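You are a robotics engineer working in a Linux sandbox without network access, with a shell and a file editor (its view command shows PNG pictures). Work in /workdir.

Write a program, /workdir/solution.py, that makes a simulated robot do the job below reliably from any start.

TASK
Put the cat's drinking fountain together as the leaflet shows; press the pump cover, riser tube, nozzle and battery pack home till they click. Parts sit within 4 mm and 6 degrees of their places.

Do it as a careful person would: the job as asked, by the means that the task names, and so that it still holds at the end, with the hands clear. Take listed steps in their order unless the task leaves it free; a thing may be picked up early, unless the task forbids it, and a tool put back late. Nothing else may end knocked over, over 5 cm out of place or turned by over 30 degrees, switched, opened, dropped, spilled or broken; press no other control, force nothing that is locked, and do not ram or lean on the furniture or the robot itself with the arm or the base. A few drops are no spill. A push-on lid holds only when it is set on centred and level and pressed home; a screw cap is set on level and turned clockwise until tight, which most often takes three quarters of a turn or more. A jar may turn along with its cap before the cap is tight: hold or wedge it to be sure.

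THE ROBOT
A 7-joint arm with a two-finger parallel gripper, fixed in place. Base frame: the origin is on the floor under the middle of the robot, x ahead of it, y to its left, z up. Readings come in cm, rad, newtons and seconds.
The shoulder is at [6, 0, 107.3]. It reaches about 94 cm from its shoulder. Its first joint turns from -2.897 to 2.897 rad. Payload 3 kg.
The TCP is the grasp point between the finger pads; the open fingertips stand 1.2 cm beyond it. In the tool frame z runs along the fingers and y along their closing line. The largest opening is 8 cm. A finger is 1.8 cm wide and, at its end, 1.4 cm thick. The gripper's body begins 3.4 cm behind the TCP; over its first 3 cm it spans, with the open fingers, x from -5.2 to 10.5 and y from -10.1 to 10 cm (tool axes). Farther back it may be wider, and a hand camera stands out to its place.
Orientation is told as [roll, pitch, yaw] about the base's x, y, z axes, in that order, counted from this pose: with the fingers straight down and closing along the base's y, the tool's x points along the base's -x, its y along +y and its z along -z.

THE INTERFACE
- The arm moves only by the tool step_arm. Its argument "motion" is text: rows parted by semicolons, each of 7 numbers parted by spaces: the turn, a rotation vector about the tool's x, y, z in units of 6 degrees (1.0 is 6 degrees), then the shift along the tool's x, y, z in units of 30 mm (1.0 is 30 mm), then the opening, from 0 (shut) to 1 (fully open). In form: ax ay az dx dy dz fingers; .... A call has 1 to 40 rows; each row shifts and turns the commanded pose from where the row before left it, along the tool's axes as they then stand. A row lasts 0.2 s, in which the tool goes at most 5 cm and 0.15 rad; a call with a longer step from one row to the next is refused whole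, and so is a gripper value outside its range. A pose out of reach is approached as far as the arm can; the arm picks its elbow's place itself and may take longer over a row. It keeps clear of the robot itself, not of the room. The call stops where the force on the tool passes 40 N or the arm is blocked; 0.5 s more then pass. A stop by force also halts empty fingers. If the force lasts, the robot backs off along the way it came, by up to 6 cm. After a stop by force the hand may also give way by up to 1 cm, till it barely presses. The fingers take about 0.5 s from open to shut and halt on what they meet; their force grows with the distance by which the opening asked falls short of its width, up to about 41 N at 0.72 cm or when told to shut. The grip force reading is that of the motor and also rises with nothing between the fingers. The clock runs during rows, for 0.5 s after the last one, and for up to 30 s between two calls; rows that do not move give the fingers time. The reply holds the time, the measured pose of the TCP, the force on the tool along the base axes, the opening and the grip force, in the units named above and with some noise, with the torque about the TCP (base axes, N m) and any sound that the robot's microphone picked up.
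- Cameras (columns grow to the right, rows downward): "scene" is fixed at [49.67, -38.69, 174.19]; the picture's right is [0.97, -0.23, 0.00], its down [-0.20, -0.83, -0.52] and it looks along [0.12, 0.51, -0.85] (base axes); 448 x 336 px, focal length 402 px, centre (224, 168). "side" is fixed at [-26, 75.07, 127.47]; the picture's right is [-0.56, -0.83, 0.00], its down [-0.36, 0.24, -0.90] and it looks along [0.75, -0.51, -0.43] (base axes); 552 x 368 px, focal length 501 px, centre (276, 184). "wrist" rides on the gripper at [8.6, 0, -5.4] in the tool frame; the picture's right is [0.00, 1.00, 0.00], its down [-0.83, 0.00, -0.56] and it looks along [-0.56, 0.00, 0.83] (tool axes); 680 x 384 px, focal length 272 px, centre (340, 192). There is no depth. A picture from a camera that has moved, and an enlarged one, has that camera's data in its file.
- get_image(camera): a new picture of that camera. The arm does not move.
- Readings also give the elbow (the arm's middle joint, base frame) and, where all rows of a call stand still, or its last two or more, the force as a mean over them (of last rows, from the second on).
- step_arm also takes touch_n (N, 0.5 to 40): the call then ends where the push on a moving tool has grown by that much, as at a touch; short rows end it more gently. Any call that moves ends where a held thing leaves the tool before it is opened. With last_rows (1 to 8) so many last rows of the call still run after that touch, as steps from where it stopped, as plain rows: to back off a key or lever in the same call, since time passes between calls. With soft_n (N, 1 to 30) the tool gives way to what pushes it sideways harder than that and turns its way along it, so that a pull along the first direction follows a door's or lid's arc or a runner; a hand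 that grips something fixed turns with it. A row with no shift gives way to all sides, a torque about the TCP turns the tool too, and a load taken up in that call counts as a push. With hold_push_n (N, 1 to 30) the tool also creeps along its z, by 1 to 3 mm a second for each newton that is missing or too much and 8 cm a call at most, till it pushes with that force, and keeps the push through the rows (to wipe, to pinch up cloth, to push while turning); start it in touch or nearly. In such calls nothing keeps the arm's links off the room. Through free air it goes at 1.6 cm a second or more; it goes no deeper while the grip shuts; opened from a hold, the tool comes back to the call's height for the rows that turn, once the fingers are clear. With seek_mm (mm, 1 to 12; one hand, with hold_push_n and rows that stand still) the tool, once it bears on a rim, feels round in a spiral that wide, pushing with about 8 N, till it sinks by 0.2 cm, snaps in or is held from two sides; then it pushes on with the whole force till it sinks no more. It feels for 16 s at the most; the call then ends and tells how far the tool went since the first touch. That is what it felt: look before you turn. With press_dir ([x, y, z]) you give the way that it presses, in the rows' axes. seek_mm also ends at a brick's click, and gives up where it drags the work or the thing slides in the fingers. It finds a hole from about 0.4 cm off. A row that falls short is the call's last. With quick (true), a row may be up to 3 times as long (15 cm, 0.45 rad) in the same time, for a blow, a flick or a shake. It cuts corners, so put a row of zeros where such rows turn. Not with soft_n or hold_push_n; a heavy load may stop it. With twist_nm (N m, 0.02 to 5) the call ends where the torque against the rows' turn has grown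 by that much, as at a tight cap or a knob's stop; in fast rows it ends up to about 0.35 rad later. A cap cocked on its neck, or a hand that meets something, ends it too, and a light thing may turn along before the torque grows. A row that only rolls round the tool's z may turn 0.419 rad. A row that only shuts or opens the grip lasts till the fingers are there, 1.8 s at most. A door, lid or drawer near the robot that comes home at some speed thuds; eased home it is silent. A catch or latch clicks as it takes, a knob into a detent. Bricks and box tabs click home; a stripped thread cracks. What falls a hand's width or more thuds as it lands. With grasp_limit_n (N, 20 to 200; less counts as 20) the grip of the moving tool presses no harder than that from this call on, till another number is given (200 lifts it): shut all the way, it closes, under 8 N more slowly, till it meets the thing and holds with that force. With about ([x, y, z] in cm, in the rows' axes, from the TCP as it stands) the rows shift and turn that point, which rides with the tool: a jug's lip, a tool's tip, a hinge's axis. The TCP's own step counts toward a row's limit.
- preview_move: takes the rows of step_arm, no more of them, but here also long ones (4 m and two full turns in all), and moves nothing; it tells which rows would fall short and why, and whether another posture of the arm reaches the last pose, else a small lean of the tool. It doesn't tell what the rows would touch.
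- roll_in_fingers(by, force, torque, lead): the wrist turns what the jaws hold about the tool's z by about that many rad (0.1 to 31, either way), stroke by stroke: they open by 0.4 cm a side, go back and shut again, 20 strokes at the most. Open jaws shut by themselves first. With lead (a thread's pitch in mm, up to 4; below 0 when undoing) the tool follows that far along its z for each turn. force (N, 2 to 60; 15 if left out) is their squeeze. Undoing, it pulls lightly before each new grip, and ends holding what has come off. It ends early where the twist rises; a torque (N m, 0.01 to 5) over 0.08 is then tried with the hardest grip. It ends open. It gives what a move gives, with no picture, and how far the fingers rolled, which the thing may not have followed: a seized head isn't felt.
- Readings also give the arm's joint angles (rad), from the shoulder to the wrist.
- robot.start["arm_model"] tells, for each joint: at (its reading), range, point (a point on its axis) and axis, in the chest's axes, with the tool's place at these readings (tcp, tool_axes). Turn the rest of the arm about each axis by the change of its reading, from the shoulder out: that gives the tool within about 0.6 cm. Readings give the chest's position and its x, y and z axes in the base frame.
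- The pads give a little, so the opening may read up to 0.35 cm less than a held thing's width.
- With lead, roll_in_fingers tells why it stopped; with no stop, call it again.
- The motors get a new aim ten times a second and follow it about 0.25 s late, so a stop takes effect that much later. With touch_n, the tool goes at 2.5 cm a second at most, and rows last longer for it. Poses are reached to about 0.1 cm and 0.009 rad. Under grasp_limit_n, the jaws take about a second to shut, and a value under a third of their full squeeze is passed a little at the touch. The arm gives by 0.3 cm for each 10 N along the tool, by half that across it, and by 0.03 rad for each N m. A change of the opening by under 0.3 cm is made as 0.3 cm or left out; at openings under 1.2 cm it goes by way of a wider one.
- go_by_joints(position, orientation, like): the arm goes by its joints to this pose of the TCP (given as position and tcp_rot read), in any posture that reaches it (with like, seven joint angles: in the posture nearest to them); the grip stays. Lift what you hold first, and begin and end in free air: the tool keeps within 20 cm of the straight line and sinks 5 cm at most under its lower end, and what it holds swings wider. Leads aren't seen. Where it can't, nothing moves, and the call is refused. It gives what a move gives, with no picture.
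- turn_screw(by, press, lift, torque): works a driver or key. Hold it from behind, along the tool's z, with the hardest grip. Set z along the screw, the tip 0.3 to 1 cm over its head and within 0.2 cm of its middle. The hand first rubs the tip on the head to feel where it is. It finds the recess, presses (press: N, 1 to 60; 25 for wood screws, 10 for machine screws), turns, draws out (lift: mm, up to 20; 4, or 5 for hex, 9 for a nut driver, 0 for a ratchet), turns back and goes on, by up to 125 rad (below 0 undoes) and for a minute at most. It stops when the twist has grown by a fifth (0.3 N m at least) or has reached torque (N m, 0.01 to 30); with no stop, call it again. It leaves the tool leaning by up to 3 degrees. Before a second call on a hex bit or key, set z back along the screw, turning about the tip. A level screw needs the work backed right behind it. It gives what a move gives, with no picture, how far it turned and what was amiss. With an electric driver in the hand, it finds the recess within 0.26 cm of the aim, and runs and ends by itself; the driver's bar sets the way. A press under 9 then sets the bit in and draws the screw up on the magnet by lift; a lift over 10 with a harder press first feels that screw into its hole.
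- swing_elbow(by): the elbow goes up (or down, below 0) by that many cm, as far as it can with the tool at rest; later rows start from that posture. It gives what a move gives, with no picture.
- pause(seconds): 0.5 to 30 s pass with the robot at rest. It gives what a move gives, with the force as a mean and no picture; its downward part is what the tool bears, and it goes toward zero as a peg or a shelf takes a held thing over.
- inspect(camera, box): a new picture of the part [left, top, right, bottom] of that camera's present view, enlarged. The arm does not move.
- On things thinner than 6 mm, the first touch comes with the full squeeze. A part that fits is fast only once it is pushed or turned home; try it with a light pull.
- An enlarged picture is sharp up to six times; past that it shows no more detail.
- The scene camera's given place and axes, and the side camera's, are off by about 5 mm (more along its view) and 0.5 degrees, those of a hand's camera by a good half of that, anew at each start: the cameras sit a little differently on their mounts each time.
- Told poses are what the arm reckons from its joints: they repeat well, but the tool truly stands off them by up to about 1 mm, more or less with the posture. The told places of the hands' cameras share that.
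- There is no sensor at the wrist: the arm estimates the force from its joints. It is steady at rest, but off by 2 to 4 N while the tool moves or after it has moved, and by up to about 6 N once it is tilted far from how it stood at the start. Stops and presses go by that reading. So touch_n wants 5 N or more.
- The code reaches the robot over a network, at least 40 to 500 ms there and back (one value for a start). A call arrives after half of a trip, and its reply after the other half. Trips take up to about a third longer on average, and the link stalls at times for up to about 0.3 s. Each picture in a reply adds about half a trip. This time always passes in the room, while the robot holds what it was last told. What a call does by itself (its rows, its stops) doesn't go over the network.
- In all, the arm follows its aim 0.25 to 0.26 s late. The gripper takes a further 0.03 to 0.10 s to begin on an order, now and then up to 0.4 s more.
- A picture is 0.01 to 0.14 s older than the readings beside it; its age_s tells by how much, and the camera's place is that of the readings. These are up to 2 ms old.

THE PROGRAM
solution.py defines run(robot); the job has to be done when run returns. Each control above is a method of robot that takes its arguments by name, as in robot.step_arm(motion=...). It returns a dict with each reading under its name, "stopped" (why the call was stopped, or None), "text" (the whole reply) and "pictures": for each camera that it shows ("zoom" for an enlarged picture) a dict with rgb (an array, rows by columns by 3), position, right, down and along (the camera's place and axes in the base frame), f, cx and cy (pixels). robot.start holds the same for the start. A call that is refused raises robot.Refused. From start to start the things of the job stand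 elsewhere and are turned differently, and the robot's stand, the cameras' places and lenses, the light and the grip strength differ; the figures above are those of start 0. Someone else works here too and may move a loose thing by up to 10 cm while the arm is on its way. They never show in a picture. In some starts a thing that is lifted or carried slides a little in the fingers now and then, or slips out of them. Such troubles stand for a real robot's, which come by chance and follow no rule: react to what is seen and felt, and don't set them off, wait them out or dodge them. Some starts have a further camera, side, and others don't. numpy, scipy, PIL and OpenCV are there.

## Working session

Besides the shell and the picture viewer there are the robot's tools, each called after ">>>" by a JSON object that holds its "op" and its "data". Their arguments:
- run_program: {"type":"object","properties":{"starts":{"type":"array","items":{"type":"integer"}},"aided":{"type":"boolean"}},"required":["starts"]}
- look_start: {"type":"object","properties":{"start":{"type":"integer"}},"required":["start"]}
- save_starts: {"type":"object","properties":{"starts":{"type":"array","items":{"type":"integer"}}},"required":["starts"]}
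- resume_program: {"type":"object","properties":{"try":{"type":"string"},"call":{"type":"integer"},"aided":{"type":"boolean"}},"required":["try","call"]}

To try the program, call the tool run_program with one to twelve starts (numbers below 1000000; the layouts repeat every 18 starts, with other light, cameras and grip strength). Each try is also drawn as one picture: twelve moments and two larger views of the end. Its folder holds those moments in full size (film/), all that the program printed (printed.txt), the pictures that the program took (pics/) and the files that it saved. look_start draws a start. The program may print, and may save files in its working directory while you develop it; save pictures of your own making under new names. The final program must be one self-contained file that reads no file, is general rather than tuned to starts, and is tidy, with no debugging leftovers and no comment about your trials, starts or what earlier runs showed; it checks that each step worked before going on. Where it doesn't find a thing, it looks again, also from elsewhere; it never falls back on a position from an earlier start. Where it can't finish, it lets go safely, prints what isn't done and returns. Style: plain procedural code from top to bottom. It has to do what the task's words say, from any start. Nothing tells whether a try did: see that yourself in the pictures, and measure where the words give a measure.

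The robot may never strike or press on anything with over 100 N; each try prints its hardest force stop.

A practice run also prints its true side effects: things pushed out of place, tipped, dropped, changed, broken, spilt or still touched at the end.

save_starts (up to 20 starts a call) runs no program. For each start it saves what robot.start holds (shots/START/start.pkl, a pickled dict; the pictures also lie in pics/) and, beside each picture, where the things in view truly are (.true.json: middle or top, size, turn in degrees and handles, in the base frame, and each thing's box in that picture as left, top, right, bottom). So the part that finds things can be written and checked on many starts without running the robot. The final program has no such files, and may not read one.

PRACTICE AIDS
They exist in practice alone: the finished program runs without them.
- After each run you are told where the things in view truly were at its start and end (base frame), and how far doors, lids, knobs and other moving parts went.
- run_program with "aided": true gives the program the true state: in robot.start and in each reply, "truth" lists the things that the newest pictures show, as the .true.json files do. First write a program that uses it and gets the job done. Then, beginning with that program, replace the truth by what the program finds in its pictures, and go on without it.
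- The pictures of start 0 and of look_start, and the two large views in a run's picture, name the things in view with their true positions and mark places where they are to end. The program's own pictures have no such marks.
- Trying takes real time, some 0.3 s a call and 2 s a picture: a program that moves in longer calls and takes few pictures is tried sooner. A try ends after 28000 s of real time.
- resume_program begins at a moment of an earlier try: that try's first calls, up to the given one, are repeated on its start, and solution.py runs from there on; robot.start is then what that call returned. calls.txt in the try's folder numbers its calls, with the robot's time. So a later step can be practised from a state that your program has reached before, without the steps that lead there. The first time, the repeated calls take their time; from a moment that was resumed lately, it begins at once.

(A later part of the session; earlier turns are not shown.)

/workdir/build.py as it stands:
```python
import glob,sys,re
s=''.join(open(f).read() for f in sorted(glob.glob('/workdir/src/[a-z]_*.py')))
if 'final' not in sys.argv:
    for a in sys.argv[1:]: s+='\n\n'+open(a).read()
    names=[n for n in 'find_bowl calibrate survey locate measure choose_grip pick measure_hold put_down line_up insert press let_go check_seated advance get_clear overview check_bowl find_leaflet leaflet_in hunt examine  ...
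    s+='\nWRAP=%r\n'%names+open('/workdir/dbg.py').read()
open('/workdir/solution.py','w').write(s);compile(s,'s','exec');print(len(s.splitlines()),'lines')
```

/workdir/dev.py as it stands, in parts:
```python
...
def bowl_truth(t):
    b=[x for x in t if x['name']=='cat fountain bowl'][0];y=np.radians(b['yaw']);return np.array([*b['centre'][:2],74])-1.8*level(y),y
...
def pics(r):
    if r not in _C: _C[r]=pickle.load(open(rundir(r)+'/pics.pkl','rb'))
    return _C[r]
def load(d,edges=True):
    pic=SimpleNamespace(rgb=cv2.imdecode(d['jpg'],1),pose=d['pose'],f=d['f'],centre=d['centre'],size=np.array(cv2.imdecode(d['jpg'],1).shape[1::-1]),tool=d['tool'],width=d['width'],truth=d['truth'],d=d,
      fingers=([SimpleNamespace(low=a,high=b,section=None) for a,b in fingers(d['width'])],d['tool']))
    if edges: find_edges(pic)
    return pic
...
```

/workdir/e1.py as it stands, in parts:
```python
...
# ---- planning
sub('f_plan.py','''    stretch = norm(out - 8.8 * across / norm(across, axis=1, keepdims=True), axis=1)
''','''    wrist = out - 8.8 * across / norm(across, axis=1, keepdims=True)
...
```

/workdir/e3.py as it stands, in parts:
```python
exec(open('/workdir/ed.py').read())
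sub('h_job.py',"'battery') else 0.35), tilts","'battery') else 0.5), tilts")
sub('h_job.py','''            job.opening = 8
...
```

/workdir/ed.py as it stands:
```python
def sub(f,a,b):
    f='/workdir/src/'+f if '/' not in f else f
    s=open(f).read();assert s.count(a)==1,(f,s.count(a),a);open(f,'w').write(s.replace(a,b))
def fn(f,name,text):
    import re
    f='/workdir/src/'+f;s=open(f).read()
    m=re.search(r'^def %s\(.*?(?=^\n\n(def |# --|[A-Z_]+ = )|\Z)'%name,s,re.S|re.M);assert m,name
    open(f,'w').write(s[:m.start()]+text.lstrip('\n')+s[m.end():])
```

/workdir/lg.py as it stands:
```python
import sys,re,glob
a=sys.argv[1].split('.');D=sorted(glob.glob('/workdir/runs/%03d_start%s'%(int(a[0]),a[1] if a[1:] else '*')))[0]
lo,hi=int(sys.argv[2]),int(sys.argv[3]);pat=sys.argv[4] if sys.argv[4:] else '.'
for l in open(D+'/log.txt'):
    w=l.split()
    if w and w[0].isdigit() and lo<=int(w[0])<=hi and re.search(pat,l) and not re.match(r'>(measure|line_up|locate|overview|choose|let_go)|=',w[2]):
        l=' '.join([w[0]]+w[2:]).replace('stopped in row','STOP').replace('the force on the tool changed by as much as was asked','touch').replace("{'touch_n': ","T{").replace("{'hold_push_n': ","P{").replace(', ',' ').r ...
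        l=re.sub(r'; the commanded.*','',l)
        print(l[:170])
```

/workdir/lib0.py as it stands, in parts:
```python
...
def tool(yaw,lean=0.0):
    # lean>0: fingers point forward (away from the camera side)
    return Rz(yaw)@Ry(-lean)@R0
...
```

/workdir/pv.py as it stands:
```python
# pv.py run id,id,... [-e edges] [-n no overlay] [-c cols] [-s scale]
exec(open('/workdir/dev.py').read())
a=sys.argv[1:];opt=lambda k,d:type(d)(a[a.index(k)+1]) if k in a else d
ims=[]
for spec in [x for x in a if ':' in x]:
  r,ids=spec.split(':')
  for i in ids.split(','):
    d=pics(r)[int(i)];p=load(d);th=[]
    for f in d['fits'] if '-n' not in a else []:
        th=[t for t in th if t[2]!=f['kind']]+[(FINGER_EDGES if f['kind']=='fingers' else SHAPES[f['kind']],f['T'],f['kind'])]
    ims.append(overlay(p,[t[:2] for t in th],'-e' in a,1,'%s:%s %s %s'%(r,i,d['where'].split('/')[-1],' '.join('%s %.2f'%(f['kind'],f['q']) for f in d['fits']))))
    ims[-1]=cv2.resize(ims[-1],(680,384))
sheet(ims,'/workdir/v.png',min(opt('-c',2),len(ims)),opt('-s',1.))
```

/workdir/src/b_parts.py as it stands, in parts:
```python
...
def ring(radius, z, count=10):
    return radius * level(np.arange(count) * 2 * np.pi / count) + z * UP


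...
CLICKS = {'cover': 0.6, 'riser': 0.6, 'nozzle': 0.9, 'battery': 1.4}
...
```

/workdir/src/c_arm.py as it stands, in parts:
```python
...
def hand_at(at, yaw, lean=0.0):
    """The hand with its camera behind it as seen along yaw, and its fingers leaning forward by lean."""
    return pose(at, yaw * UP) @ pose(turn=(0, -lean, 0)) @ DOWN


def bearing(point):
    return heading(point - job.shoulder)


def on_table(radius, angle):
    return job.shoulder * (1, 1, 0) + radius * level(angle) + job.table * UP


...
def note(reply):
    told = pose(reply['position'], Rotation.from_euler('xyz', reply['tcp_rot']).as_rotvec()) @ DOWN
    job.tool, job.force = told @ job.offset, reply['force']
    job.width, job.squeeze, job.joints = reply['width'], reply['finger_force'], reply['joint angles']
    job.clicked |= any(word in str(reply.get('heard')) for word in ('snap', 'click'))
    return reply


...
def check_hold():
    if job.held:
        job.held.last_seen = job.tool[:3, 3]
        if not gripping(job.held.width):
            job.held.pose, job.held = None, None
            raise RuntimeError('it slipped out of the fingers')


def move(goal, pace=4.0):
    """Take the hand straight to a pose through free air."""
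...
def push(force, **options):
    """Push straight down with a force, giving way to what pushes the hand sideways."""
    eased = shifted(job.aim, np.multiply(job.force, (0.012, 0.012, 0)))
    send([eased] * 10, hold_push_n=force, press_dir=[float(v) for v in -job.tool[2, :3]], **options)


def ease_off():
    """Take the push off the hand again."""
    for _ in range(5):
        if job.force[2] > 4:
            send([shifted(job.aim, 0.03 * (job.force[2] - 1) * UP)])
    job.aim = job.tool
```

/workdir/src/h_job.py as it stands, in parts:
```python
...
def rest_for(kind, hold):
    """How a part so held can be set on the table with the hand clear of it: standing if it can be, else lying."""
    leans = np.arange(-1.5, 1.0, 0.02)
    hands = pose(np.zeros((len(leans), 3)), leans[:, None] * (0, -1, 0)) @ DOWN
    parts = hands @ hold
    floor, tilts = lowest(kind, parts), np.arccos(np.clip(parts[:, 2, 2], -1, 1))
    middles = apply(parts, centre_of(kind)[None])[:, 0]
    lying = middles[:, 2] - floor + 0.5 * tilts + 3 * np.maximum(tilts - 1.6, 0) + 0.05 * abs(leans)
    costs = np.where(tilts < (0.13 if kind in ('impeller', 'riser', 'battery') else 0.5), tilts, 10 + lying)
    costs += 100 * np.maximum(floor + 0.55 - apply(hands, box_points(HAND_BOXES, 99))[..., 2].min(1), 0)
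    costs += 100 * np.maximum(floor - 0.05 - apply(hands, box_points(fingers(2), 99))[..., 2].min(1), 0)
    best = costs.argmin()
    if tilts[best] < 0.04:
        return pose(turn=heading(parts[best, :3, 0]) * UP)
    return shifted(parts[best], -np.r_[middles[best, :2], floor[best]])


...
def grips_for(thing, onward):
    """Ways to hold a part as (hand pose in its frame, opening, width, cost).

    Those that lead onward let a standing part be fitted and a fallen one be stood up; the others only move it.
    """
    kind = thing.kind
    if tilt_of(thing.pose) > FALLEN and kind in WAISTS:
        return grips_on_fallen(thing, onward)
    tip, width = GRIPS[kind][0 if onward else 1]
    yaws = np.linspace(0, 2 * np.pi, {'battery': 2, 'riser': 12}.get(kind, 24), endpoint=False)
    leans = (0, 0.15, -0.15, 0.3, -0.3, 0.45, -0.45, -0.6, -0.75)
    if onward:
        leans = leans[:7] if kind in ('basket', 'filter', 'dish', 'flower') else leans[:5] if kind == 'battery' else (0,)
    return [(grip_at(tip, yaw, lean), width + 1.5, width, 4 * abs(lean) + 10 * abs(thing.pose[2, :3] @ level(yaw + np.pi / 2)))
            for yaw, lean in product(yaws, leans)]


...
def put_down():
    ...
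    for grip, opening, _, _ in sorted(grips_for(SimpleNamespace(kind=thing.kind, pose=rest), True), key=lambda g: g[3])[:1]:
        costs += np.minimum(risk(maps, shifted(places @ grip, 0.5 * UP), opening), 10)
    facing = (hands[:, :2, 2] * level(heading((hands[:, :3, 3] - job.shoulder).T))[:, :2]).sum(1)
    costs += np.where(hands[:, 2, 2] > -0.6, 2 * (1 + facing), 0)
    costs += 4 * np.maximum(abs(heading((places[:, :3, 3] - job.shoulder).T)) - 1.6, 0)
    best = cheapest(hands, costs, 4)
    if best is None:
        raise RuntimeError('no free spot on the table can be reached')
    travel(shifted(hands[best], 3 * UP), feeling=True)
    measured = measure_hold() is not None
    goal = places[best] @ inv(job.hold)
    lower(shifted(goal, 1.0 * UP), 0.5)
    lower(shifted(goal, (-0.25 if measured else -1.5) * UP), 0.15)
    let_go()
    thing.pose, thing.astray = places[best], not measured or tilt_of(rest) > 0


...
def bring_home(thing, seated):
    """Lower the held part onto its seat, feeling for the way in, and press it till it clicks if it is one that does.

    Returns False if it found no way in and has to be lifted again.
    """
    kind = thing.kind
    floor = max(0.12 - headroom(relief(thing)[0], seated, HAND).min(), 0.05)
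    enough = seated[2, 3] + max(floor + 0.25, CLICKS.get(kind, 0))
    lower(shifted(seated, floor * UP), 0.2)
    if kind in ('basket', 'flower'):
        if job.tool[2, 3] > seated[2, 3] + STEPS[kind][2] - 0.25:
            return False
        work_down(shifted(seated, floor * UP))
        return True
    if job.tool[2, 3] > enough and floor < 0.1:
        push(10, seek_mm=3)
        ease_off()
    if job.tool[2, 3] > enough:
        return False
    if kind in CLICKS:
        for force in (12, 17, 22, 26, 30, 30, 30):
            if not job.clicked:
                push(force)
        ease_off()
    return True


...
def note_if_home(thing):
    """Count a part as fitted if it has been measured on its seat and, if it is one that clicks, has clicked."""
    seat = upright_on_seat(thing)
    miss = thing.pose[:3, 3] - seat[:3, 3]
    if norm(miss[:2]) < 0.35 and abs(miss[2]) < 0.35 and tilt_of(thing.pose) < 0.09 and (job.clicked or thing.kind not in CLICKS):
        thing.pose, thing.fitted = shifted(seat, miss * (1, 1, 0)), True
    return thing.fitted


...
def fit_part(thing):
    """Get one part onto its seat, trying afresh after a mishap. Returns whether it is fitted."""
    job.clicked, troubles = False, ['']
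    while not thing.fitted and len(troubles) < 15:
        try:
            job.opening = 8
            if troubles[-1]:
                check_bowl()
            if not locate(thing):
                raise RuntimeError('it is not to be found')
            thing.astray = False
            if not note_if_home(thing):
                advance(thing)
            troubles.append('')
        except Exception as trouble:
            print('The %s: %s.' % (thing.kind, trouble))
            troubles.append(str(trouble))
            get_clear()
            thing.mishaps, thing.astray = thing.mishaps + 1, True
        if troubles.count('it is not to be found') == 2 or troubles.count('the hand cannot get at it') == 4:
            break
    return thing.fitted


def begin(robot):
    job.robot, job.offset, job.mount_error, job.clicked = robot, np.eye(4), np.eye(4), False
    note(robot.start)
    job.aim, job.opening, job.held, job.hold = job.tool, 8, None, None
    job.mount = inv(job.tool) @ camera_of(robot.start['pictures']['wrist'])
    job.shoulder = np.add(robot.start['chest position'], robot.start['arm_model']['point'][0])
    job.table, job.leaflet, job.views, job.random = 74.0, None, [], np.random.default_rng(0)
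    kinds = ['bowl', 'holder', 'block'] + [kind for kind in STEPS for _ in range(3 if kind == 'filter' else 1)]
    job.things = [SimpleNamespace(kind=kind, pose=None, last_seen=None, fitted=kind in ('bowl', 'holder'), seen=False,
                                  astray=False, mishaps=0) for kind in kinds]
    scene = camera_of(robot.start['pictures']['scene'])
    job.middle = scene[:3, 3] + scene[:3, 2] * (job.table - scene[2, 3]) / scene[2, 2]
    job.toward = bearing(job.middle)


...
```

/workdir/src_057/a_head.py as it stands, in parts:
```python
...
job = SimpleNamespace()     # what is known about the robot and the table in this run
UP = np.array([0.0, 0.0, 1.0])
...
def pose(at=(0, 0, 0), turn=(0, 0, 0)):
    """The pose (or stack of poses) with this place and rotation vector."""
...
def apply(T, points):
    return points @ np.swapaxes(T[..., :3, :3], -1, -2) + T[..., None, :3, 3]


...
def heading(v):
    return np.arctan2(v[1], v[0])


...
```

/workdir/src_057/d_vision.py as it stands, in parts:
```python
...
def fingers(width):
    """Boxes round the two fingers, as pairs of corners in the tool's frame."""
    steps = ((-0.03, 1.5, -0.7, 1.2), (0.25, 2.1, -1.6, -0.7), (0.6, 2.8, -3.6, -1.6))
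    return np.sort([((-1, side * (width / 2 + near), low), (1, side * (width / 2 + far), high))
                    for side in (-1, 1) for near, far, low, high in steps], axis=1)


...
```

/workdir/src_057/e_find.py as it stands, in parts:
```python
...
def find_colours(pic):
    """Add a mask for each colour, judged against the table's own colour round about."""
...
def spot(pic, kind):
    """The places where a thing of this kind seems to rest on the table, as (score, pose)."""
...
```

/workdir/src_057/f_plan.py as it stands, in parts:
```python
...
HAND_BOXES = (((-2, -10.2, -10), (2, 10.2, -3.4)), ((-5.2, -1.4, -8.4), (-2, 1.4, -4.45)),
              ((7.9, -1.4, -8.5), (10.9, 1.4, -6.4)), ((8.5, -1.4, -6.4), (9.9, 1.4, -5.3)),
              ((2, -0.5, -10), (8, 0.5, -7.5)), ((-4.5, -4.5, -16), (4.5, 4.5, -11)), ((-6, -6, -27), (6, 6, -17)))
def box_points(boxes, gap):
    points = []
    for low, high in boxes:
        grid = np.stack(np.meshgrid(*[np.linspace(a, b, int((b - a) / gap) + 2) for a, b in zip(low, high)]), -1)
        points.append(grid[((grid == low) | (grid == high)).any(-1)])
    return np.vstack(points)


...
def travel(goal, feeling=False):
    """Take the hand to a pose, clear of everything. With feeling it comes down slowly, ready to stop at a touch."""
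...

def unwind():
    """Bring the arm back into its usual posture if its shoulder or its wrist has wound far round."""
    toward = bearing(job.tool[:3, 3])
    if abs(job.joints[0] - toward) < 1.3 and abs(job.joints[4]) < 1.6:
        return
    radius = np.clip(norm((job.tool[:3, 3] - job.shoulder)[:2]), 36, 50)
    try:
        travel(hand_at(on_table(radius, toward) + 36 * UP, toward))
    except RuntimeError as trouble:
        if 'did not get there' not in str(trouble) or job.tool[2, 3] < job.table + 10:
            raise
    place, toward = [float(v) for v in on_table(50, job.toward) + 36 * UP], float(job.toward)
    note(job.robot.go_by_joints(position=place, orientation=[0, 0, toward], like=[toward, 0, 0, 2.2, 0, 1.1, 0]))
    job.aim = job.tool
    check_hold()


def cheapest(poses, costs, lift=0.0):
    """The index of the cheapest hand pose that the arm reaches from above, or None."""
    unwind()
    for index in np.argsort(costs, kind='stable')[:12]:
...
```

>>> {"op": "resume_program", "data": {"try": "063_start10", "call": 206, "aided": true}}

```text
start 10: the program ran to its end; ended at 325 s after 5 calls; force stops 0; side effects: wj riser is still touched; picture: runs/068_start10/film.png
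truly, at the start (base frame, cm): cat fountain bowl middle [48.4, -27.4, 78.2], turned -97.0 degrees; fountain pump middle [63.6, -27.8, 75.3], turned 83.0 degrees; impeller middle [61.7, -7.3, 75.3], turned -50.0 degrees; foam sleeve middle [45.8, 17.3, 75.7], turned 9.0 degrees; filter basket middle [62.1, 10.8, 75.7], turned 38.0 degrees; carbon filter middle [33.8, -35.2, 74.8], turned 19.0 degrees; carbon filter middle [37.3, -44.2, 74.8], turned -56.0 degrees; carbon filter middle [42.5, -52.0, 74.8], turned -86.0 degrees; steel drinking dish middle [57.2, -60.9, 75.1], turned -84.0 degrees; flower spout middle [41.1, -59.8, 74.8], turned -48.0 degrees; pump cover middle [49.4, -4.8, 75.6], turned -49.0 degrees; riser tube middle [35.6, -13.0, 74.9], turned 90.0 degrees; nozzle middle [45.8, -76.5, 74.8], turned -106.0 degrees; battery pack middle [53.6, -43.7, 75.0], turned -25.0 degrees; small drying block middle [37.8, -4.5, 74.8], turned -90.0 degrees
truly, at the end (base frame, cm): cat fountain bowl middle [48.4, -27.4, 78.2], turned -97.0 degrees; fountain pump middle [48.6, -25.6, 76.3], turned -89.0 degrees; impeller middle [48.6, -25.5, 77.1], turned -85.0 degrees; foam sleeve middle [48.7, -25.6, 76.7], turned -57.0 degrees; filter basket middle [62.1, 10.8, 75.7], turned 38.0 degrees; carbon filter middle [33.8, -35.2, 74.8], turned 19.0 degrees; carbon filter middle [37.3, -44.2, 74.8], turned -56.0 degrees; carbon filter middle [42.5, -52.0, 74.8], turned -86.0 degrees; steel drinking dish middle [57.2, -60.9, 75.1], turned -84.0 degrees; flower spout middle [41.1, -59.8, 74.8], turned -48.0 degrees; pump cover middle [48.6, -25.6, 78.4], turned -90.0 degrees; riser tube middle [42.5, -10.3, 108.8], turned 62.0 degrees; nozzle middle [45.8, -76.5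, 74.8], turned -106.0 degrees; battery pack middle [53.6, -43.7, 75.0], turned -25.0 degrees; small drying block middle [37.8, -4.5, 74.8], turned -90.0 degrees
[1.96, 0.86, -2.4, 2.543, 0.56, 1.353, -0.508] -0.27588688746249884
50 -0.27588688746249884 it found no way there; nothing moved
42 -0.27588688746249884 it found no way there; nothing moved
58 -0.27588688746249884 it found no way there; nothing moved
50 0.22411311253750116 it found no way there; nothing moved
50 -0.7758868874624989 it found no way there; nothing moved
calls 5 pics 0 cpu 0 t None
```

```bash
cd /workdir && cat > x_j.py <<'EOF'
def run(robot):
    job.robot, job.offset, job.mount_error, job.clicked = robot, np.eye(4), np.eye(4), False
    note(robot.start);job.aim, job.opening, job.held,job.hold,job.leaflet,job.things,job.table = job.tool, 0, None,None,None,[],74
    job.shoulder=np.array([6,0,107.3])
    toward=float(bearing(job.tool[:3,3]));print(job.joints,toward)
    move(hand_at(on_table(52,toward)+36*UP,toward));print('at 52',job.joints)
    t=toward;usual=np.array([t,0,0,2.2,0,1.1,0])
    for share in (1,.5,.25,1,.5,1):
        like=[float(v) for v in job.joints+share*(usual-job.joints)]
        try:
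            r=note(robot.go_by_joints(position=[float(v) for v in on_table(52,t)+36*UP],orientation=[0,0,t],like=like));print('ok',share,job.joints,r['elbow'])
        except robot.Refused as e: print(share,e)
    r=note(robot.swing_elbow(by=20));print(job.joints,r['elbow'],r['text'][:300])
EOF
python3 build.py x_j.py
```

```text
1772 lines
```

>>> {"op": "resume_program", "data": {"try": "063_start10", "call": 206, "aided": true}}

```text
start 10: the program ran to its end; ended at 335 s after 8 calls; force stops 0; side effects: wj riser is still touched; picture: runs/069_start10/film.png
truly, at the start (base frame, cm): cat fountain bowl middle [48.4, -27.4, 78.2], turned -97.0 degrees; fountain pump middle [63.6, -27.8, 75.3], turned 83.0 degrees; impeller middle [61.7, -7.3, 75.3], turned -50.0 degrees; foam sleeve middle [45.8, 17.3, 75.7], turned 9.0 degrees; filter basket middle [62.1, 10.8, 75.7], turned 38.0 degrees; carbon filter middle [33.8, -35.2, 74.8], turned 19.0 degrees; carbon filter middle [37.3, -44.2, 74.8], turned -56.0 degrees; carbon filter middle [42.5, -52.0, 74.8], turned -86.0 degrees; steel drinking dish middle [57.2, -60.9, 75.1], turned -84.0 degrees; flower spout middle [41.1, -59.8, 74.8], turned -48.0 degrees; pump cover middle [49.4, -4.8, 75.6], turned -49.0 degrees; riser tube middle [35.6, -13.0, 74.9], turned 90.0 degrees; nozzle middle [45.8, -76.5, 74.8], turned -106.0 degrees; battery pack middle [53.6, -43.7, 75.0], turned -25.0 degrees; small drying block middle [37.8, -4.5, 74.8], turned -90.0 degrees
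truly, at the end (base frame, cm): cat fountain bowl middle [48.4, -27.4, 78.2], turned -97.0 degrees; foam sleeve middle [48.7, -25.6, 76.7], turned -57.0 degrees; filter basket middle [62.1, 10.8, 75.7], turned 38.0 degrees; carbon filter middle [33.8, -35.2, 74.8], turned 19.0 degrees; carbon filter middle [37.3, -44.2, 74.8], turned -56.0 degrees; carbon filter middle [42.5, -52.0, 74.8], turned -86.0 degrees; steel drinking dish middle [57.2, -60.9, 75.1], turned -84.0 degrees; flower spout middle [41.1, -59.8, 74.8], turned -48.0 degrees; pump cover middle [48.6, -25.6, 78.4], turned -90.0 degrees; riser tube middle [58.1, -14.8, 108.8], turned 63.0 degrees; nozzle middle [45.8, -76.5, 74.8], turned -106.0 degrees; battery pack middle [53.6, -43.7, 75.0], turned -25.0 degrees; fountain leaflet middle [82.0, -29.8, 87.3], turned -86.0 degrees; small drying block middle [37.8, -4.5, 74.8], turned -90.0 degrees
[1.96, 0.86, -2.4, 2.543, 0.56, 1.353, -0.508] -0.27588688746249884
at 52 [1.529, 0.339, -1.913, 2.096, 0.34, 1.185, -0.258]
ok 1 [-0.202, -0.103, -0.072, 2.114, -0.009, 1.131, 0.005] [10.72, -1.6, 139.61]
ok 0.5 [-0.201, -0.103, -0.073, 2.114, -0.009, 1.131, 0.005] [10.72, -1.6, 139.61]
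ok 0.25 [-0.201, -0.103, -0.073, 2.114, -0.009, 1.131, 0.005] [10.72, -1.6, 139.61]
ok 1 [-0.201, -0.103, -0.073, 2.114, -0.009, 1.131, 0.005] [10.72, -1.6, 139.61]
ok 0.5 [-0.201, -0.103, -0.073, 2.114, -0.009, 1.131, 0.005] [10.72, -1.6, 139.61]
ok 1 [-0.201, -0.103, -0.073, 2.114, -0.009, 1.131, 0.005] [10.72, -1.6, 139.61]
[-0.201, -0.103, -0.073, 2.114, -0.009, 1.131, 0.005] [10.72, -1.6, 139.61] time: 335.2
position: [56.06, -14.2, 110.01]
tcp_rot: [0.0, 0.0, -0.276]
force: [1.0, 0.3, 1.2]
ft_torque: [0.0, 0.17, 0.41]
width: 1.26
finger_force: 32.0
joint angles: [-0.201, -0.103, -0.073, 2.114, -0.009, 1.131, 0.005]
elbow: [10.72, -1.6, 139.61]
out of reach, approached as far as the arm can:
calls 8 pics 0 cpu 0 t 324.4
```

```bash
cd /workdir && cat > e9.py <<'EOF'
exec(open('/workdir/ed.py').read())
fn('f_plan.py','unwind','''def unwind():
    """Bring the arm back into its usual posture if its shoulder or its wrist has wound far round."""
    for radius, aside in ((52, 0.6), (56, 0.0)):
        toward = bearing(job.tool[:3, 3])
        if abs(job.joints[0] - toward) < 1.3 and abs(job.joints[4]) < 1.6:
            return
        toward = float(np.clip(toward, job.toward - aside, job.toward + aside))
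        place = on_table(radius, toward) + 36 * UP
        try:
            travel(hand_at(place, toward))
        except RuntimeError as trouble:
            if 'did not get there' not in str(trouble) or job.tool[2, 3] < job.table + 10:
                raise
        try:
            note(job.robot.go_by_joints(position=place.tolist(), orientation=[0, 0, toward], like=[toward, 0, 0, 2.1, 0, 1.1, 0]))
        except job.robot.Refused as refusal:
            print('The arm keeps its posture: %s.' % refusal)
        job.aim = job.tool
        check_hold()
''')
sub('h_job.py',"""    costs += 100 * np.maximum(floor + 0.55 - apply(hands, box_points(HAND_BOXES, 99))[..., 2].min(1), 0)
    costs += 100 * np.maximum(floor - 0.05 - apply(hands, box_points(fingers(2), 99))[..., 2].min(1), 0)
    best = costs.argmin()
    if tilts[best] < 0.04:
        return pose(turn=heading(parts[best, :3, 0]) * UP)
""","""    body = box_points(HAND_BOXES, 99)
    costs += 300 * np.maximum(floor + 0.55 - apply(hands, body)[..., 2].min(1), 0)
    costs += 300 * np.maximum(floor - 0.05 - apply(hands, box_points(fingers(2), 99))[..., 2].min(1), 0)
    best = costs.argmin()
    upright = pose(turn=heading(parts[best, :3, 0]) * UP)
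    if tilts[best] < 0.04 and apply(upright @ inv(hold), body)[:, 2].min() > 0.51:
        return upright
""")
# click memory
sub('h_job.py',"""        for force in (12, 17, 22, 26, 30, 30, 30):
            if not job.clicked:
                push(force)
        ease_off()
""","""        for force in (12, 17, 22, 26, 30, 30, 30):
            if not job.clicked:
                push(force)
        ease_off()
        thing.clicked |= job.clicked
""")
sub('h_job.py',"""    kind = thing.kind
    floor = max(0.12""","""    kind, job.clicked = thing.kind, False
    floor = max(0.12""")
sub('h_job.py',"""feeling=True)
    job.clicked = False
""","""feeling=True)
""")
sub('h_job.py',"(job.clicked or thing.kind not in CLICKS)","(thing.clicked or thing.kind not in CLICKS)")
sub('h_job.py',"    job.clicked, troubles = False, ['']\n","    troubles = ['']\n")
sub('h_job.py',"astray=False, mishaps=0)","astray=False, clicked=False, mishaps=0)")
EOF
python3 e9.py && python3 build.py final && python3 lint.py; python3 build.py
```

```text
1686 lines
unused ['run']
long [123, 841, 1546]
1763 lines
```

>>> {"op": "run_program", "data": {"starts": [15,16,8,10], "aided": true}}

```text
start 15: the program ran to its end; ended at 739 s after 588 calls; force stops 0; side effects: none; picture: runs/070_start15/film.png
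truly, at the start (base frame, cm): cat fountain bowl middle [42.2, 51.1, 78.2], turned -38.0 degrees; fountain pump middle [13.5, 47.5, 75.3], turned 5.0 degrees; impeller middle [46.9, 68.7, 75.3], turned -152.0 degrees; foam sleeve middle [7.9, 62.2, 75.7], turned -19.0 degrees; filter basket middle [25.5, 81.0, 75.7], turned -24.0 degrees; carbon filter middle [55.0, 22.1, 74.8], turned -50.0 degrees; carbon filter middle [42.6, 27.6, 74.8], turned -164.0 degrees; carbon filter middle [72.8, 17.2, 74.8], turned -75.0 degrees; steel drinking dish middle [81.5, 32.2, 75.1], turned 12.0 degrees; flower spout middle [53.5, 62.7, 74.8], turned -33.0 degrees; pump cover middle [31.2, 62.7, 75.6], turned 72.0 degrees; riser tube middle [26.0, 48.9, 74.9], turned -54.0 degrees; nozzle middle [30.4, 36.2, 74.8], turned 86.0 degrees; battery pack middle [59.2, 37.5, 75.0], turned -132.0 degrees; small drying block middle [15.8, 58.9, 74.8], turned -45.0 degrees
truly, at the end (base frame, cm): cat fountain bowl middle [42.2, 51.1, 78.2], turned -38.0 degrees; fountain pump middle [40.8, 52.1, 76.3], turned -68.0 degrees; impeller middle [40.7, 52.1, 77.1], turned -130.0 degrees; foam sleeve middle [40.8, 52.2, 76.7], turned -73.0 degrees; filter basket middle [40.7, 52.1, 81.1], turned -38.0 degrees; carbon filter middle [43.5, 55.6, 80.7], turned -28.0 degrees; carbon filter middle [36.3, 52.7, 80.5], turned -4.0 degrees; carbon filter middle [42.4, 47.8, 80.5], turned 22.0 degrees; steel drinking dish middle [40.8, 52.0, 82.8], turned 34.0 degrees; flower spout middle [40.7, 52.1, 84.7], turned 128.0 degrees; pump cover middle [40.8, 52.1, 78.4], turned -11.0 degrees; riser tube middle [40.8, 52.1, 82.7], turned 22.0 degrees; nozzle middle [40.8, 52.1, 86.5], turned 78.0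 degrees; battery pack middle [49.0, 45.8, 78.1], turned 142.0 degrees; fountain leaflet middle [63.3, 73.4, 87.3], turned -45.0 degrees; small drying block middle [15.8, 58.9, 74.8], turned -45.0 degrees
The pump: it slipped out of the fingers.
The fountain is put together.
calls 588 pics 126 cpu 76 t 738.9

start 16: the program ran to its end; ended at 693 s after 604 calls; force stops 0; side effects: none; picture: runs/070_start16/film.png
truly, at the start (base frame, cm): cat fountain bowl middle [20.5, 48.2, 78.2], turned 2.0 degrees; fountain pump middle [1.7, 40.3, 75.3], turned 88.0 degrees; impeller middle [2.3, 50.2, 75.3], turned -93.0 degrees; foam sleeve middle [2.3, 57.6, 75.7], turned 85.0 degrees; filter basket middle [-14.5, 53.0, 75.7], turned -35.0 degrees; carbon filter middle [13.2, 64.3, 74.8], turned -50.0 degrees; carbon filter middle [54.2, 39.3, 74.8], turned 121.0 degrees; carbon filter middle [20.5, 34.0, 74.8], turned -72.0 degrees; steel drinking dish middle [55.5, 63.5, 75.1], turned 56.0 degrees; flower spout middle [45.2, 45.8, 74.8], turned 113.0 degrees; pump cover middle [-17.6, 32.8, 75.6], turned 157.0 degrees; riser tube middle [10.0, 32.5, 74.9], turned 92.0 degrees; nozzle middle [28.4, 65.9, 74.8], turned -154.0 degrees; battery pack middle [36.7, 32.9, 75.0], turned 172.0 degrees; small drying block middle [-5.5, 37.8, 74.8], turned 0.0 degrees; fountain leaflet middle [16.3, 80.1, 87.3], turned -3.0 degrees
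truly, at the end (base frame, cm): cat fountain bowl middle [20.5, 48.2, 78.2], turned 2.0 degrees; fountain pump middle [18.7, 48.1, 76.3], turned 92.0 degrees; impeller middle [18.7, 48.1, 77.1], turned -149.0 degrees; foam sleeve middle [18.7, 48.0, 76.7], turned 61.0 degrees; filter basket middle [18.8, 48.1, 81.1], turned -118.0 degrees; carbon filter middle [15.0, 45.8, 80.6], turned 102.0 degrees; carbon filter middle [22.8, 46.0, 80.6], turned 47.0 degrees; carbon filter middle [18.7, 52.6, 80.6], turned -41.0 degrees; steel drinking dish middle [18.8, 48.1, 82.8], turned 88.0 degrees; flower spout middle [18.8, 48.1, 84.7], turned 151.0 degrees; pump cover middle [18.7, 48.1, 78.4], turned 142.0 degrees; riser tube middle [18.7, 48.1, 82.7], turned -59.0 degrees; nozzle middle [18.7, 48.1, 86.5], turned -169.0 degrees; battery pack middle [29.1, 48.5, 78.1], turned -177.0 degrees; fountain leaflet middle [16.3, 80.1, 87.3], turned -3.0 degrees; small drying block middle [-5.5, 37.8, 74.8], turned 0.0 degrees
The cover: the hand cannot get at it.
A view was left out: there is no way to look there.
The fountain is put together.
calls 604 pics 116 cpu 80 t 693.2

start 8: the program ran to its end; ended at 100 s after 77 calls; force stops 0; side effects: none; picture: runs/070_start8/film.png
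truly, at the start (base frame, cm): cat fountain bowl middle [72.6, 22.7, 78.2], turned 179.0 degrees; fountain pump middle [61.7, 39.2, 75.3], turned 68.0 degrees; impeller middle [55.0, 33.9, 75.3], turned -166.0 degrees; foam sleeve middle [44.7, 57.7, 75.7], turned -77.0 degrees; filter basket middle [61.1, 63.9, 75.7], turned -74.0 degrees; carbon filter middle [77.7, 4.3, 74.8], turned -19.0 degrees; carbon filter middle [66.2, 8.5, 74.8], turned 121.0 degrees; carbon filter middle [59.9, -7.2, 74.8], turned 77.0 degrees; steel drinking dish middle [84.2, -12.5, 75.1], turned -97.0 degrees; flower spout middle [53.5, 11.4, 74.8], turned 0.0 degrees; pump cover middle [57.0, 23.2, 75.6], turned 151.0 degrees; riser tube middle [77.8, 36.6, 74.9], turned -175.0 degrees; nozzle middle [61.4, -18.6, 74.8], turned -39.0 degrees; battery pack middle [54.1, 2.3, 75.0], turned -71.0 degrees; small drying block middle [52.8, 50.5, 74.8], turned -90.0 degrees
truly, at the end (base frame, cm): cat fountain bowl middle [76.1, 15.9, 78.2], turned 180.0 degrees; fountain pump middle [61.7, 39.2, 75.3], turned 68.0 degrees; impeller middle [55.0, 33.9, 75.3], turned -166.0 degrees; foam sleeve middle [44.7, 57.7, 75.7], turned -77.0 degrees; filter basket middle [61.1, 63.9, 75.7], turned -74.0 degrees; carbon filter middle [77.7, 4.3, 74.8], turned -19.0 degrees; carbon filter middle [66.2, 8.5, 74.8], turned 121.0 degrees; carbon filter middle [59.9, -7.2, 74.8], turned 77.0 degrees; steel drinking dish middle [84.2, -12.5, 75.1], turned -97.0 degrees; flower spout middle [53.5, 11.4, 74.8], turned 0.0 degrees; pump cover middle [57.0, 23.2, 75.6], turned 151.0 degrees; riser tube middle [77.8, 36.8, 74.9], turned 111.0 degrees; nozzle middle [61.4, -18.6, 74.8], turned -39.0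 degrees; battery pack middle [54.1, 2.3, 75.0], turned -71.0 degrees
Looking again: the bowl could not be measured.
Looking again: the bowl is not to be seen.
Looking again: the bowl is not to be seen.
Stopped: the bowl and the leaflet could not be measured.
Not fitted: pump, impeller, cover, sleeve, riser, basket, filter, filter, filter, dish, flower, nozzle, battery.
calls 77 pics 25 cpu 8 t 99.1

start 10: the program ran to its end; ended at 858 s after 561 calls; force stops 1, the hardest at 40 N; side effects: none; picture: runs/070_start10/film.png
truly, at the start (base frame, cm): cat fountain bowl middle [48.4, -27.4, 78.2], turned -97.0 degrees; fountain pump middle [63.6, -27.8, 75.3], turned 83.0 degrees; impeller middle [61.7, -7.3, 75.3], turned -50.0 degrees; foam sleeve middle [45.8, 17.3, 75.7], turned 9.0 degrees; filter basket middle [62.1, 10.8, 75.7], turned 38.0 degrees; carbon filter middle [33.8, -35.2, 74.8], turned 19.0 degrees; carbon filter middle [37.3, -44.2, 74.8], turned -56.0 degrees; carbon filter middle [42.5, -52.0, 74.8], turned -86.0 degrees; steel drinking dish middle [57.2, -60.9, 75.1], turned -84.0 degrees; flower spout middle [41.1, -59.8, 74.8], turned -48.0 degrees; pump cover middle [49.4, -4.8, 75.6], turned -49.0 degrees; riser tube middle [35.6, -13.0, 74.9], turned 90.0 degrees; nozzle middle [45.8, -76.5, 74.8], turned -106.0 degrees; battery pack middle [53.6, -43.7, 75.0], turned -25.0 degrees; small drying block middle [37.8, -4.5, 74.8], turned -90.0 degrees
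truly, at the end (base frame, cm): cat fountain bowl middle [48.4, -27.6, 78.2], turned -99.0 degrees; fountain pump middle [48.6, -25.8, 76.3], turned -89.0 degrees; impeller middle [48.7, -25.8, 77.1], turned -85.0 degrees; foam sleeve middle [48.7, -25.8, 76.7], turned -57.0 degrees; filter basket middle [48.7, -25.9, 81.1], turned 24.0 degrees; carbon filter middle [53.1, -26.4, 80.5], turned 26.0 degrees; carbon filter middle [46.8, -21.8, 80.5], turned 118.0 degrees; carbon filter middle [45.9, -29.5, 80.5], turned -160.0 degrees; steel drinking dish middle [48.6, -25.9, 82.8], turned -77.0 degrees; flower spout middle [48.6, -25.9, 84.7], turned -25.0 degrees; pump cover middle [48.6, -25.8, 78.4], turned -88.0 degrees; riser tube middle [48.6, -25.8, 82.7], turned -36.0 degrees; nozzle middle [48.7, -25.8, 86.5], turned -88.0 degrees; battery pack middle [47.0, -36.1, 78.1], turned 81.0 degrees; fountain leaflet middle [82.0, -29.8, 87.3], turned -86.0 degrees; small drying block middle [37.8, -4.5, 74.8], turned -90.0 degrees
The fountain is put together.
calls 561 pics 119 cpu 61 t 857.9
```

```bash
cd /workdir && python3 lg.py 70.8 0 80 | sed -e 's/ Q .*//' | cut -c1-170; python3 pv.py 70.8:3,4,5,6,7,8,9,10,11,12,13,14 -c 3 -s 0.7
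```

```text
0 >find_bowl
2 step 6 [51.11 29.9 106.99] [-0.003 0.448 0.588] F [0.0 -0.2 -0.4] w 8.01 0.1
5 step 4 [63.28 19.92 106.46] [0.005 0.309 0.332] F [-0.5 0.1 -1.2] w 8.01 0.0
6 >find_leaflet
8 step 2 [67.38 16.58 106.5] [0.002 0.306 0.263] F [-1.6 0.1 -0.6] w 8.01 0.1
11 step 7 [56.77 38.17 106.45] [-0.002 0.311 0.644] F [0.8 -0.7 -0.9] w 8.01 0.0
12 >leaflet_in
12 leaflet [86.84 31.06 74. ] 4.0 0.73095465
14 step 8 [70.65 13.52 105.41] [-0.004 0.167 0.204] F [0.8 0.7 0.0] w 8.01 0.1
17 step 9 [56.34 42.84 105.37] [-0.004 0.169 0.7] F [0.7 0.6 0.1] w 8.01 0.1
18 >leaflet_in
18 leaflet [86.75 31.16 74. ] 4.0 1.038981
18 >calibrate
20 step 15 [73.42 25.84 92.91] [-0.003 0.105 -1.176] F [0.1 2.4 -1.5] w 8.01 0.1
21 fit#6 bowl q0.68 d [ 0.12 -0.18 -0.07] [-0.4 -0.3 0 ] ERR [0.25 0.13 -0.07] tilt 0.5/0
23 step 12 [71.52 21.96 97.84] [0.006 0.22 0.328] F [0.7 1.2 -2.3] w 8.01 0.0
24 fit#7 bowl q0.72 d [-0.08 -0.1 -0.07] [ 0.3 -0.3 0 ] ERR [0.04 0.17 -0.07] tilt 0.4/0
26 step 2 [72.45 22.22 90.14] [0.0 0.052 0.325] F [-0.1 1.4 -0.7] w 8.01 0.1
27 fit#8 bowl q0.10 d [-1.11 -1.4 1.68] [ 0 -0.1 0 ] ERR [-4.46 5.65 1.68] tilt 0.1/0
29 step 12 [75.42 19.97 92.9] [0.002 0.105 1.878] F [0.0 1.2 0.0] w 8.01 0.0
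30 fit#9 bowl q0.07 d [ 1.12 -0.34 0.8 ] [ 0 0 -0.] ERR [-2.23 6.71 0.8] tilt 0.0/0
32 step 12 [76.34 23.48 92.08] [0.0 0.152 -2.86] F [0.5 1.7 -0.1] w 8.01 0.0
33 fit#10 bowl q0.08 d [ 1.69 -1.04 -1.32] [-0.1 -0.1 0 ] ERR [-1.66 6.02 -1.32] tilt 0.1/0
33 ! the bowl could not be measured
33 >find_bowl
35 step 23 [51.13 29.88 106.9] [0.0 0.452 0.583] F [0.7 0.2 -1.7] w 8.01 0.0
38 step 4 [63.26 19.97 106.51] [0.005 0.311 0.334] F [0.4 0.5 -1.5] w 8.01 0.1
41 step 8 [46.67 44.9 106.44] [-0.002 0.307 0.836] F [0.3 0.3 -1.6] w 8.01 0.0
44 step 5 [33.27 33.45 106.91] [0.0 0.449 0.885] F [0.9 0.3 -0.1] w 8.01 0.1
47 step 7 [47.31 12.03 106.96] [-0.002 0.454 0.279] F [0.8 1.1 -0.5] w 8.01 0.1
50 step 11 [26.46 50.2 107.01] [-0.003 0.452 1.183] F [0.9 0.6 0.4] w 8.01 0.1
53 step 16 [60.01 -0.66 106.93] [0.003 0.445 -0.016] F [0.8 -1.8 -2.1] w 8.01 0.1
54 step 1 [60.19 -0.92 106.92] [0.002 0.454 -0.016] F [0.6 -0.1 -1.9] w 8.01 0.1
55 ! the bowl is not to be seen
55 >find_bowl
57 step 9 [51.09 29.82 106.76] [0.0 0.452 0.583] F [1.8 -1.4 -0.8] w 8.01 0.1
58 step 1 [51.16 29.86 107.01] [-0.002 0.452 0.583] F [1.2 -0.4 -1.4] w 8.01 0.0
61 step 4 [63.24 19.9 106.56] [0.003 0.312 0.339] F [0.1 1.1 -2.1] w 8.01 0.0
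64 step 8 [46.66 44.95 106.54] [-0.003 0.309 0.831] F [1.2 0.4 -0.1] w 8.01 0.2
67 step 5 [33.32 33.33 106.95] [0.005 0.449 0.885] F [1.5 -0.2 -1.2] w 8.01 0.1
70 step 7 [47.5 12.14 107.01] [-0.003 0.451 0.283] F [0.3 1.5 -0.2] w 8.01 0.1
73 step 11 [26.37 50.2 106.95] [0.002 0.456 1.19] F [2.0 -0.3 -0.5] w 8.01 0.1
76 step 16 [60.17 -0.85 106.88] [0.002 0.454 -0.014] F [-0.1 -0.6 -1.3] w 8.01 0.0
77 ! the bowl is not to be seen
```

View /workdir/v.png

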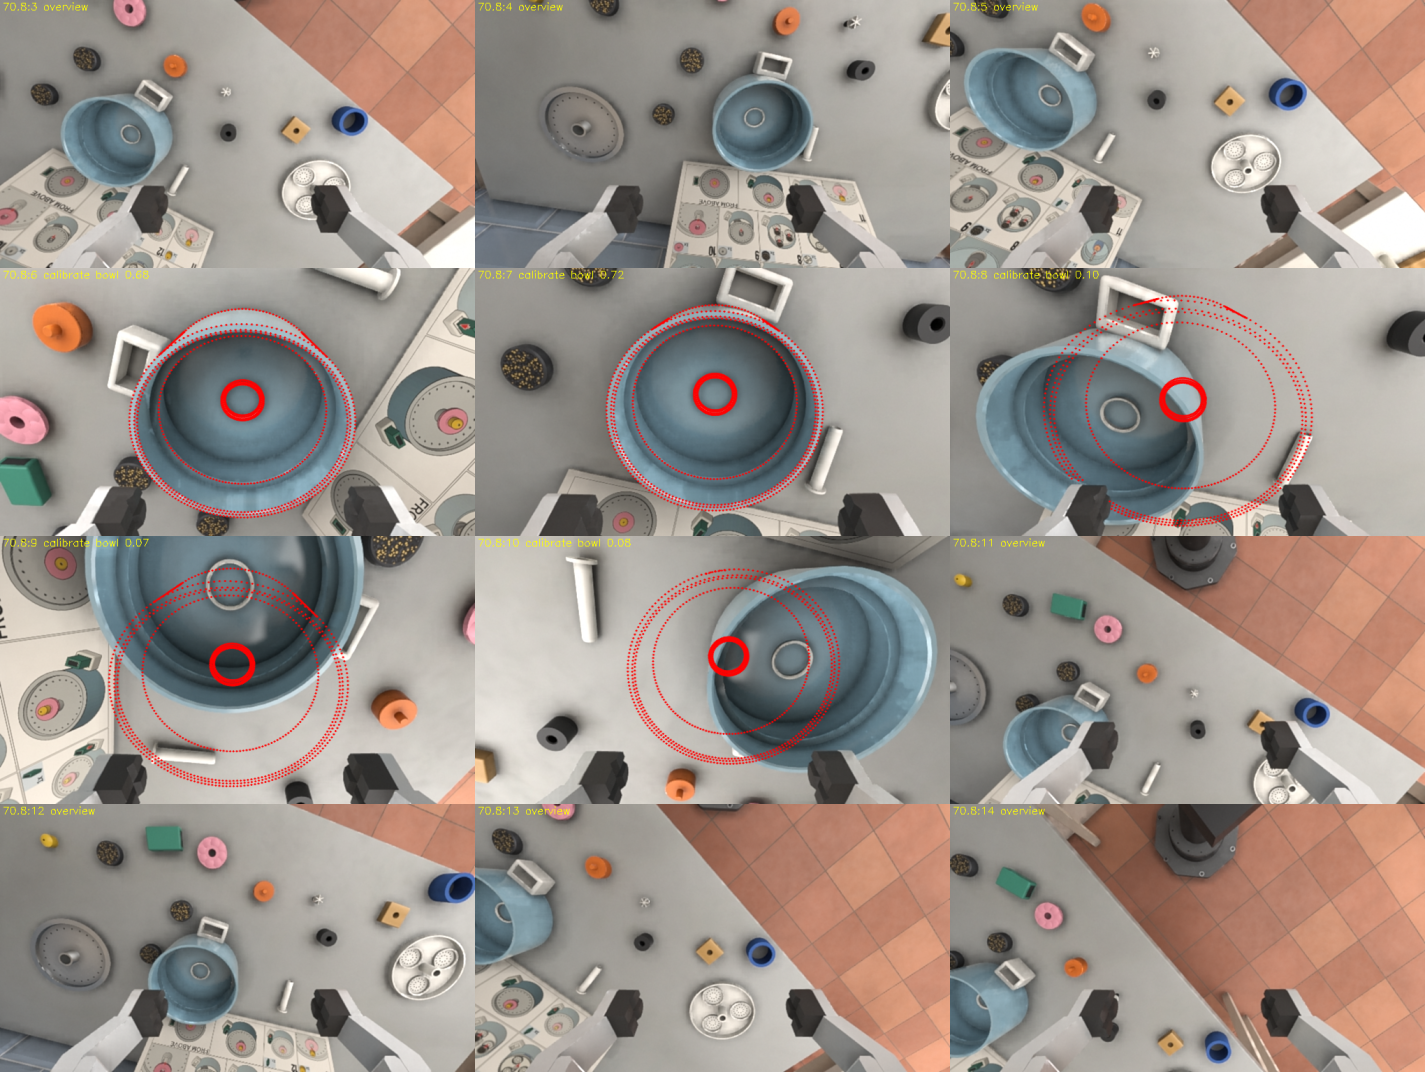

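```bash
cd /workdir && cat > t_b.py <<'EOF'
exec(open('dev.py').read())
for r in sys.argv[1:]:
  for i,d in enumerate(pics(r)):
    if d['where'].startswith('find_bowl'):
        job.table=d['table'];job.middle=d['middle']
        p=load(d);find_colours(p);t=time.time()
        f=spot(p,'bowl');b=[x for x in (d['truth'] or []) if x['name']=='cat fountain bowl']
        tr=bowl_truth(d['truth'])[0] if b else None
        T=pose(tr) if b else None
        print(r,i,[(round(s,2),T_[:2,3].round(1).tolist()) for s,T_ in f],tr, None if T is None else share(p,p.masks['pale blue'],apply(T,ring(8.25,8.4))).round(2),'%.1f'%(time.time()-t))
EOF
python3 t_b.py 70.8 70.15 70.16 70.10 63.9 63.12 63.14 63.17 57.0 57.2 57.3 57.4 57.5 57.6 57.7 57.11
```

```text
70.8 0 [] [74.4   22.669 74.   ] 0.5 0.0
70.8 1 [(np.float64(0.58), [74.6, 23.0])] [74.4   22.669 74.   ] 1.0 0.0
70.8 11 [] [77.9 15.9 74. ] 0.4 0.0
70.8 12 [(np.float64(0.38), [78.1, 16.0])] [77.9 15.9 74. ] 0.8 0.0
70.8 13 [] [77.9 15.9 74. ] 0.4 0.0
70.8 14 [] [77.9 15.9 74. ] 0.4 0.0
70.8 15 [] [77.9 15.9 74. ] 0.4 0.0
70.8 16 [] [77.9 15.9 74. ] 0.0 0.0
70.8 17 [] [77.9 15.9 74. ] 0.5 0.0
70.8 18 [] [77.9 15.9 74. ] 0.5 0.0
70.8 19 [(np.float64(0.38), [77.7, 16.2])] [77.9 15.9 74. ] 0.8 0.0
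70.8 20 [] [77.9 15.9 74. ] 0.4 0.0
70.8 21 [] [77.9 15.9 74. ] 0.4 0.0
70.8 22 [] [77.9 15.9 74. ] 0.4 0.0
70.8 23 [] [77.9 15.9 74. ] 0.0 0.0
70.8 24 [(np.float64(0.29), [77.7, 16.2])] [77.9 15.9 74. ] 0.5 0.0
70.15 0 [(np.float64(0.56), [40.8, 52.0])] [40.782 52.208 74.   ] 0.9 0.0
70.16 0 [(np.float64(0.48), [18.7, 48.4])] [18.701 48.137 74.   ] 0.7 0.0
70.10 0 [(np.float64(0.33), [48.9, -25.0])] [ 48.619 -25.613  74.   ] 1.0 0.0
70.10 1 [] [ 48.619 -25.613  74.   ] 0.7 0.0
70.10 2 [(np.float64(0.29), [48.4, -25.5])] [ 48.619 -25.613  74.   ] 0.6 0.0
70.10 3 [(np.float64(0.48), [48.4, -25.5])] [ 48.619 -25.613  74.   ] 0.8 0.0
63.9 0 [(np.float64(0.61), [58.8, -24.9])] [ 58.994 -25.102  74.   ] 1.0 0.0
63.12 0 [(np.float64(0.39), [19.7, 64.8])] [19.596 64.57  74.   ] 0.7 0.0
63.12 1 [(np.float64(0.68), [19.6, 64.6])] [19.596 64.57  74.   ] 1.0 0.0
63.14 0 [(np.float64(0.49), [17.4, 58.3])] [17.574 58.104 74.   ] 0.8 0.0
63.17 0 [(np.float64(0.26), [23.2, 44.7])] [22.339 44.969 74.   ] 1.0 0.0
63.17 1 [] [22.339 44.969 74.   ] 0.6 0.0
63.17 2 [] [22.339 44.969 74.   ] 0.6 0.0
63.17 3 [(np.float64(0.47), [22.8, 45.2])] [22.339 44.969 74.   ] 0.8 0.0
57.0 0 [(np.float64(0.62), [58.3, 25.8])] [58.527 26.073 74.   ] 0.8 0.0
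57.2 0 [(np.float64(0.44), [49.8, -23.0])] [ 49.9 -22.6  74. ] 0.5 0.0
57.3 0 [(np.float64(0.63), [30.0, 54.2])] [29.801 53.937 74.   ] 1.0 0.0
57.4 0 [(np.float64(0.51), [9.3, 58.7])] [ 9.513 58.581 74.   ] 0.9 0.0
57.5 0 [(np.float64(0.66), [20.1, 56.2])] [19.8   55.869 74.   ] 0.8 0.0
57.6 0 [(np.float64(0.59), [27.3, 50.4])] [27.793 50.257 74.   ] 0.9 0.0
57.7 0 [(np.float64(0.52), [57.0, 36.3])] [56.998 36.406 74.   ] 0.8 0.0
57.11 0 [(np.float64(0.49), [18.8, 59.0])] [18.894 58.598 74.   ] 0.9 0.0
```

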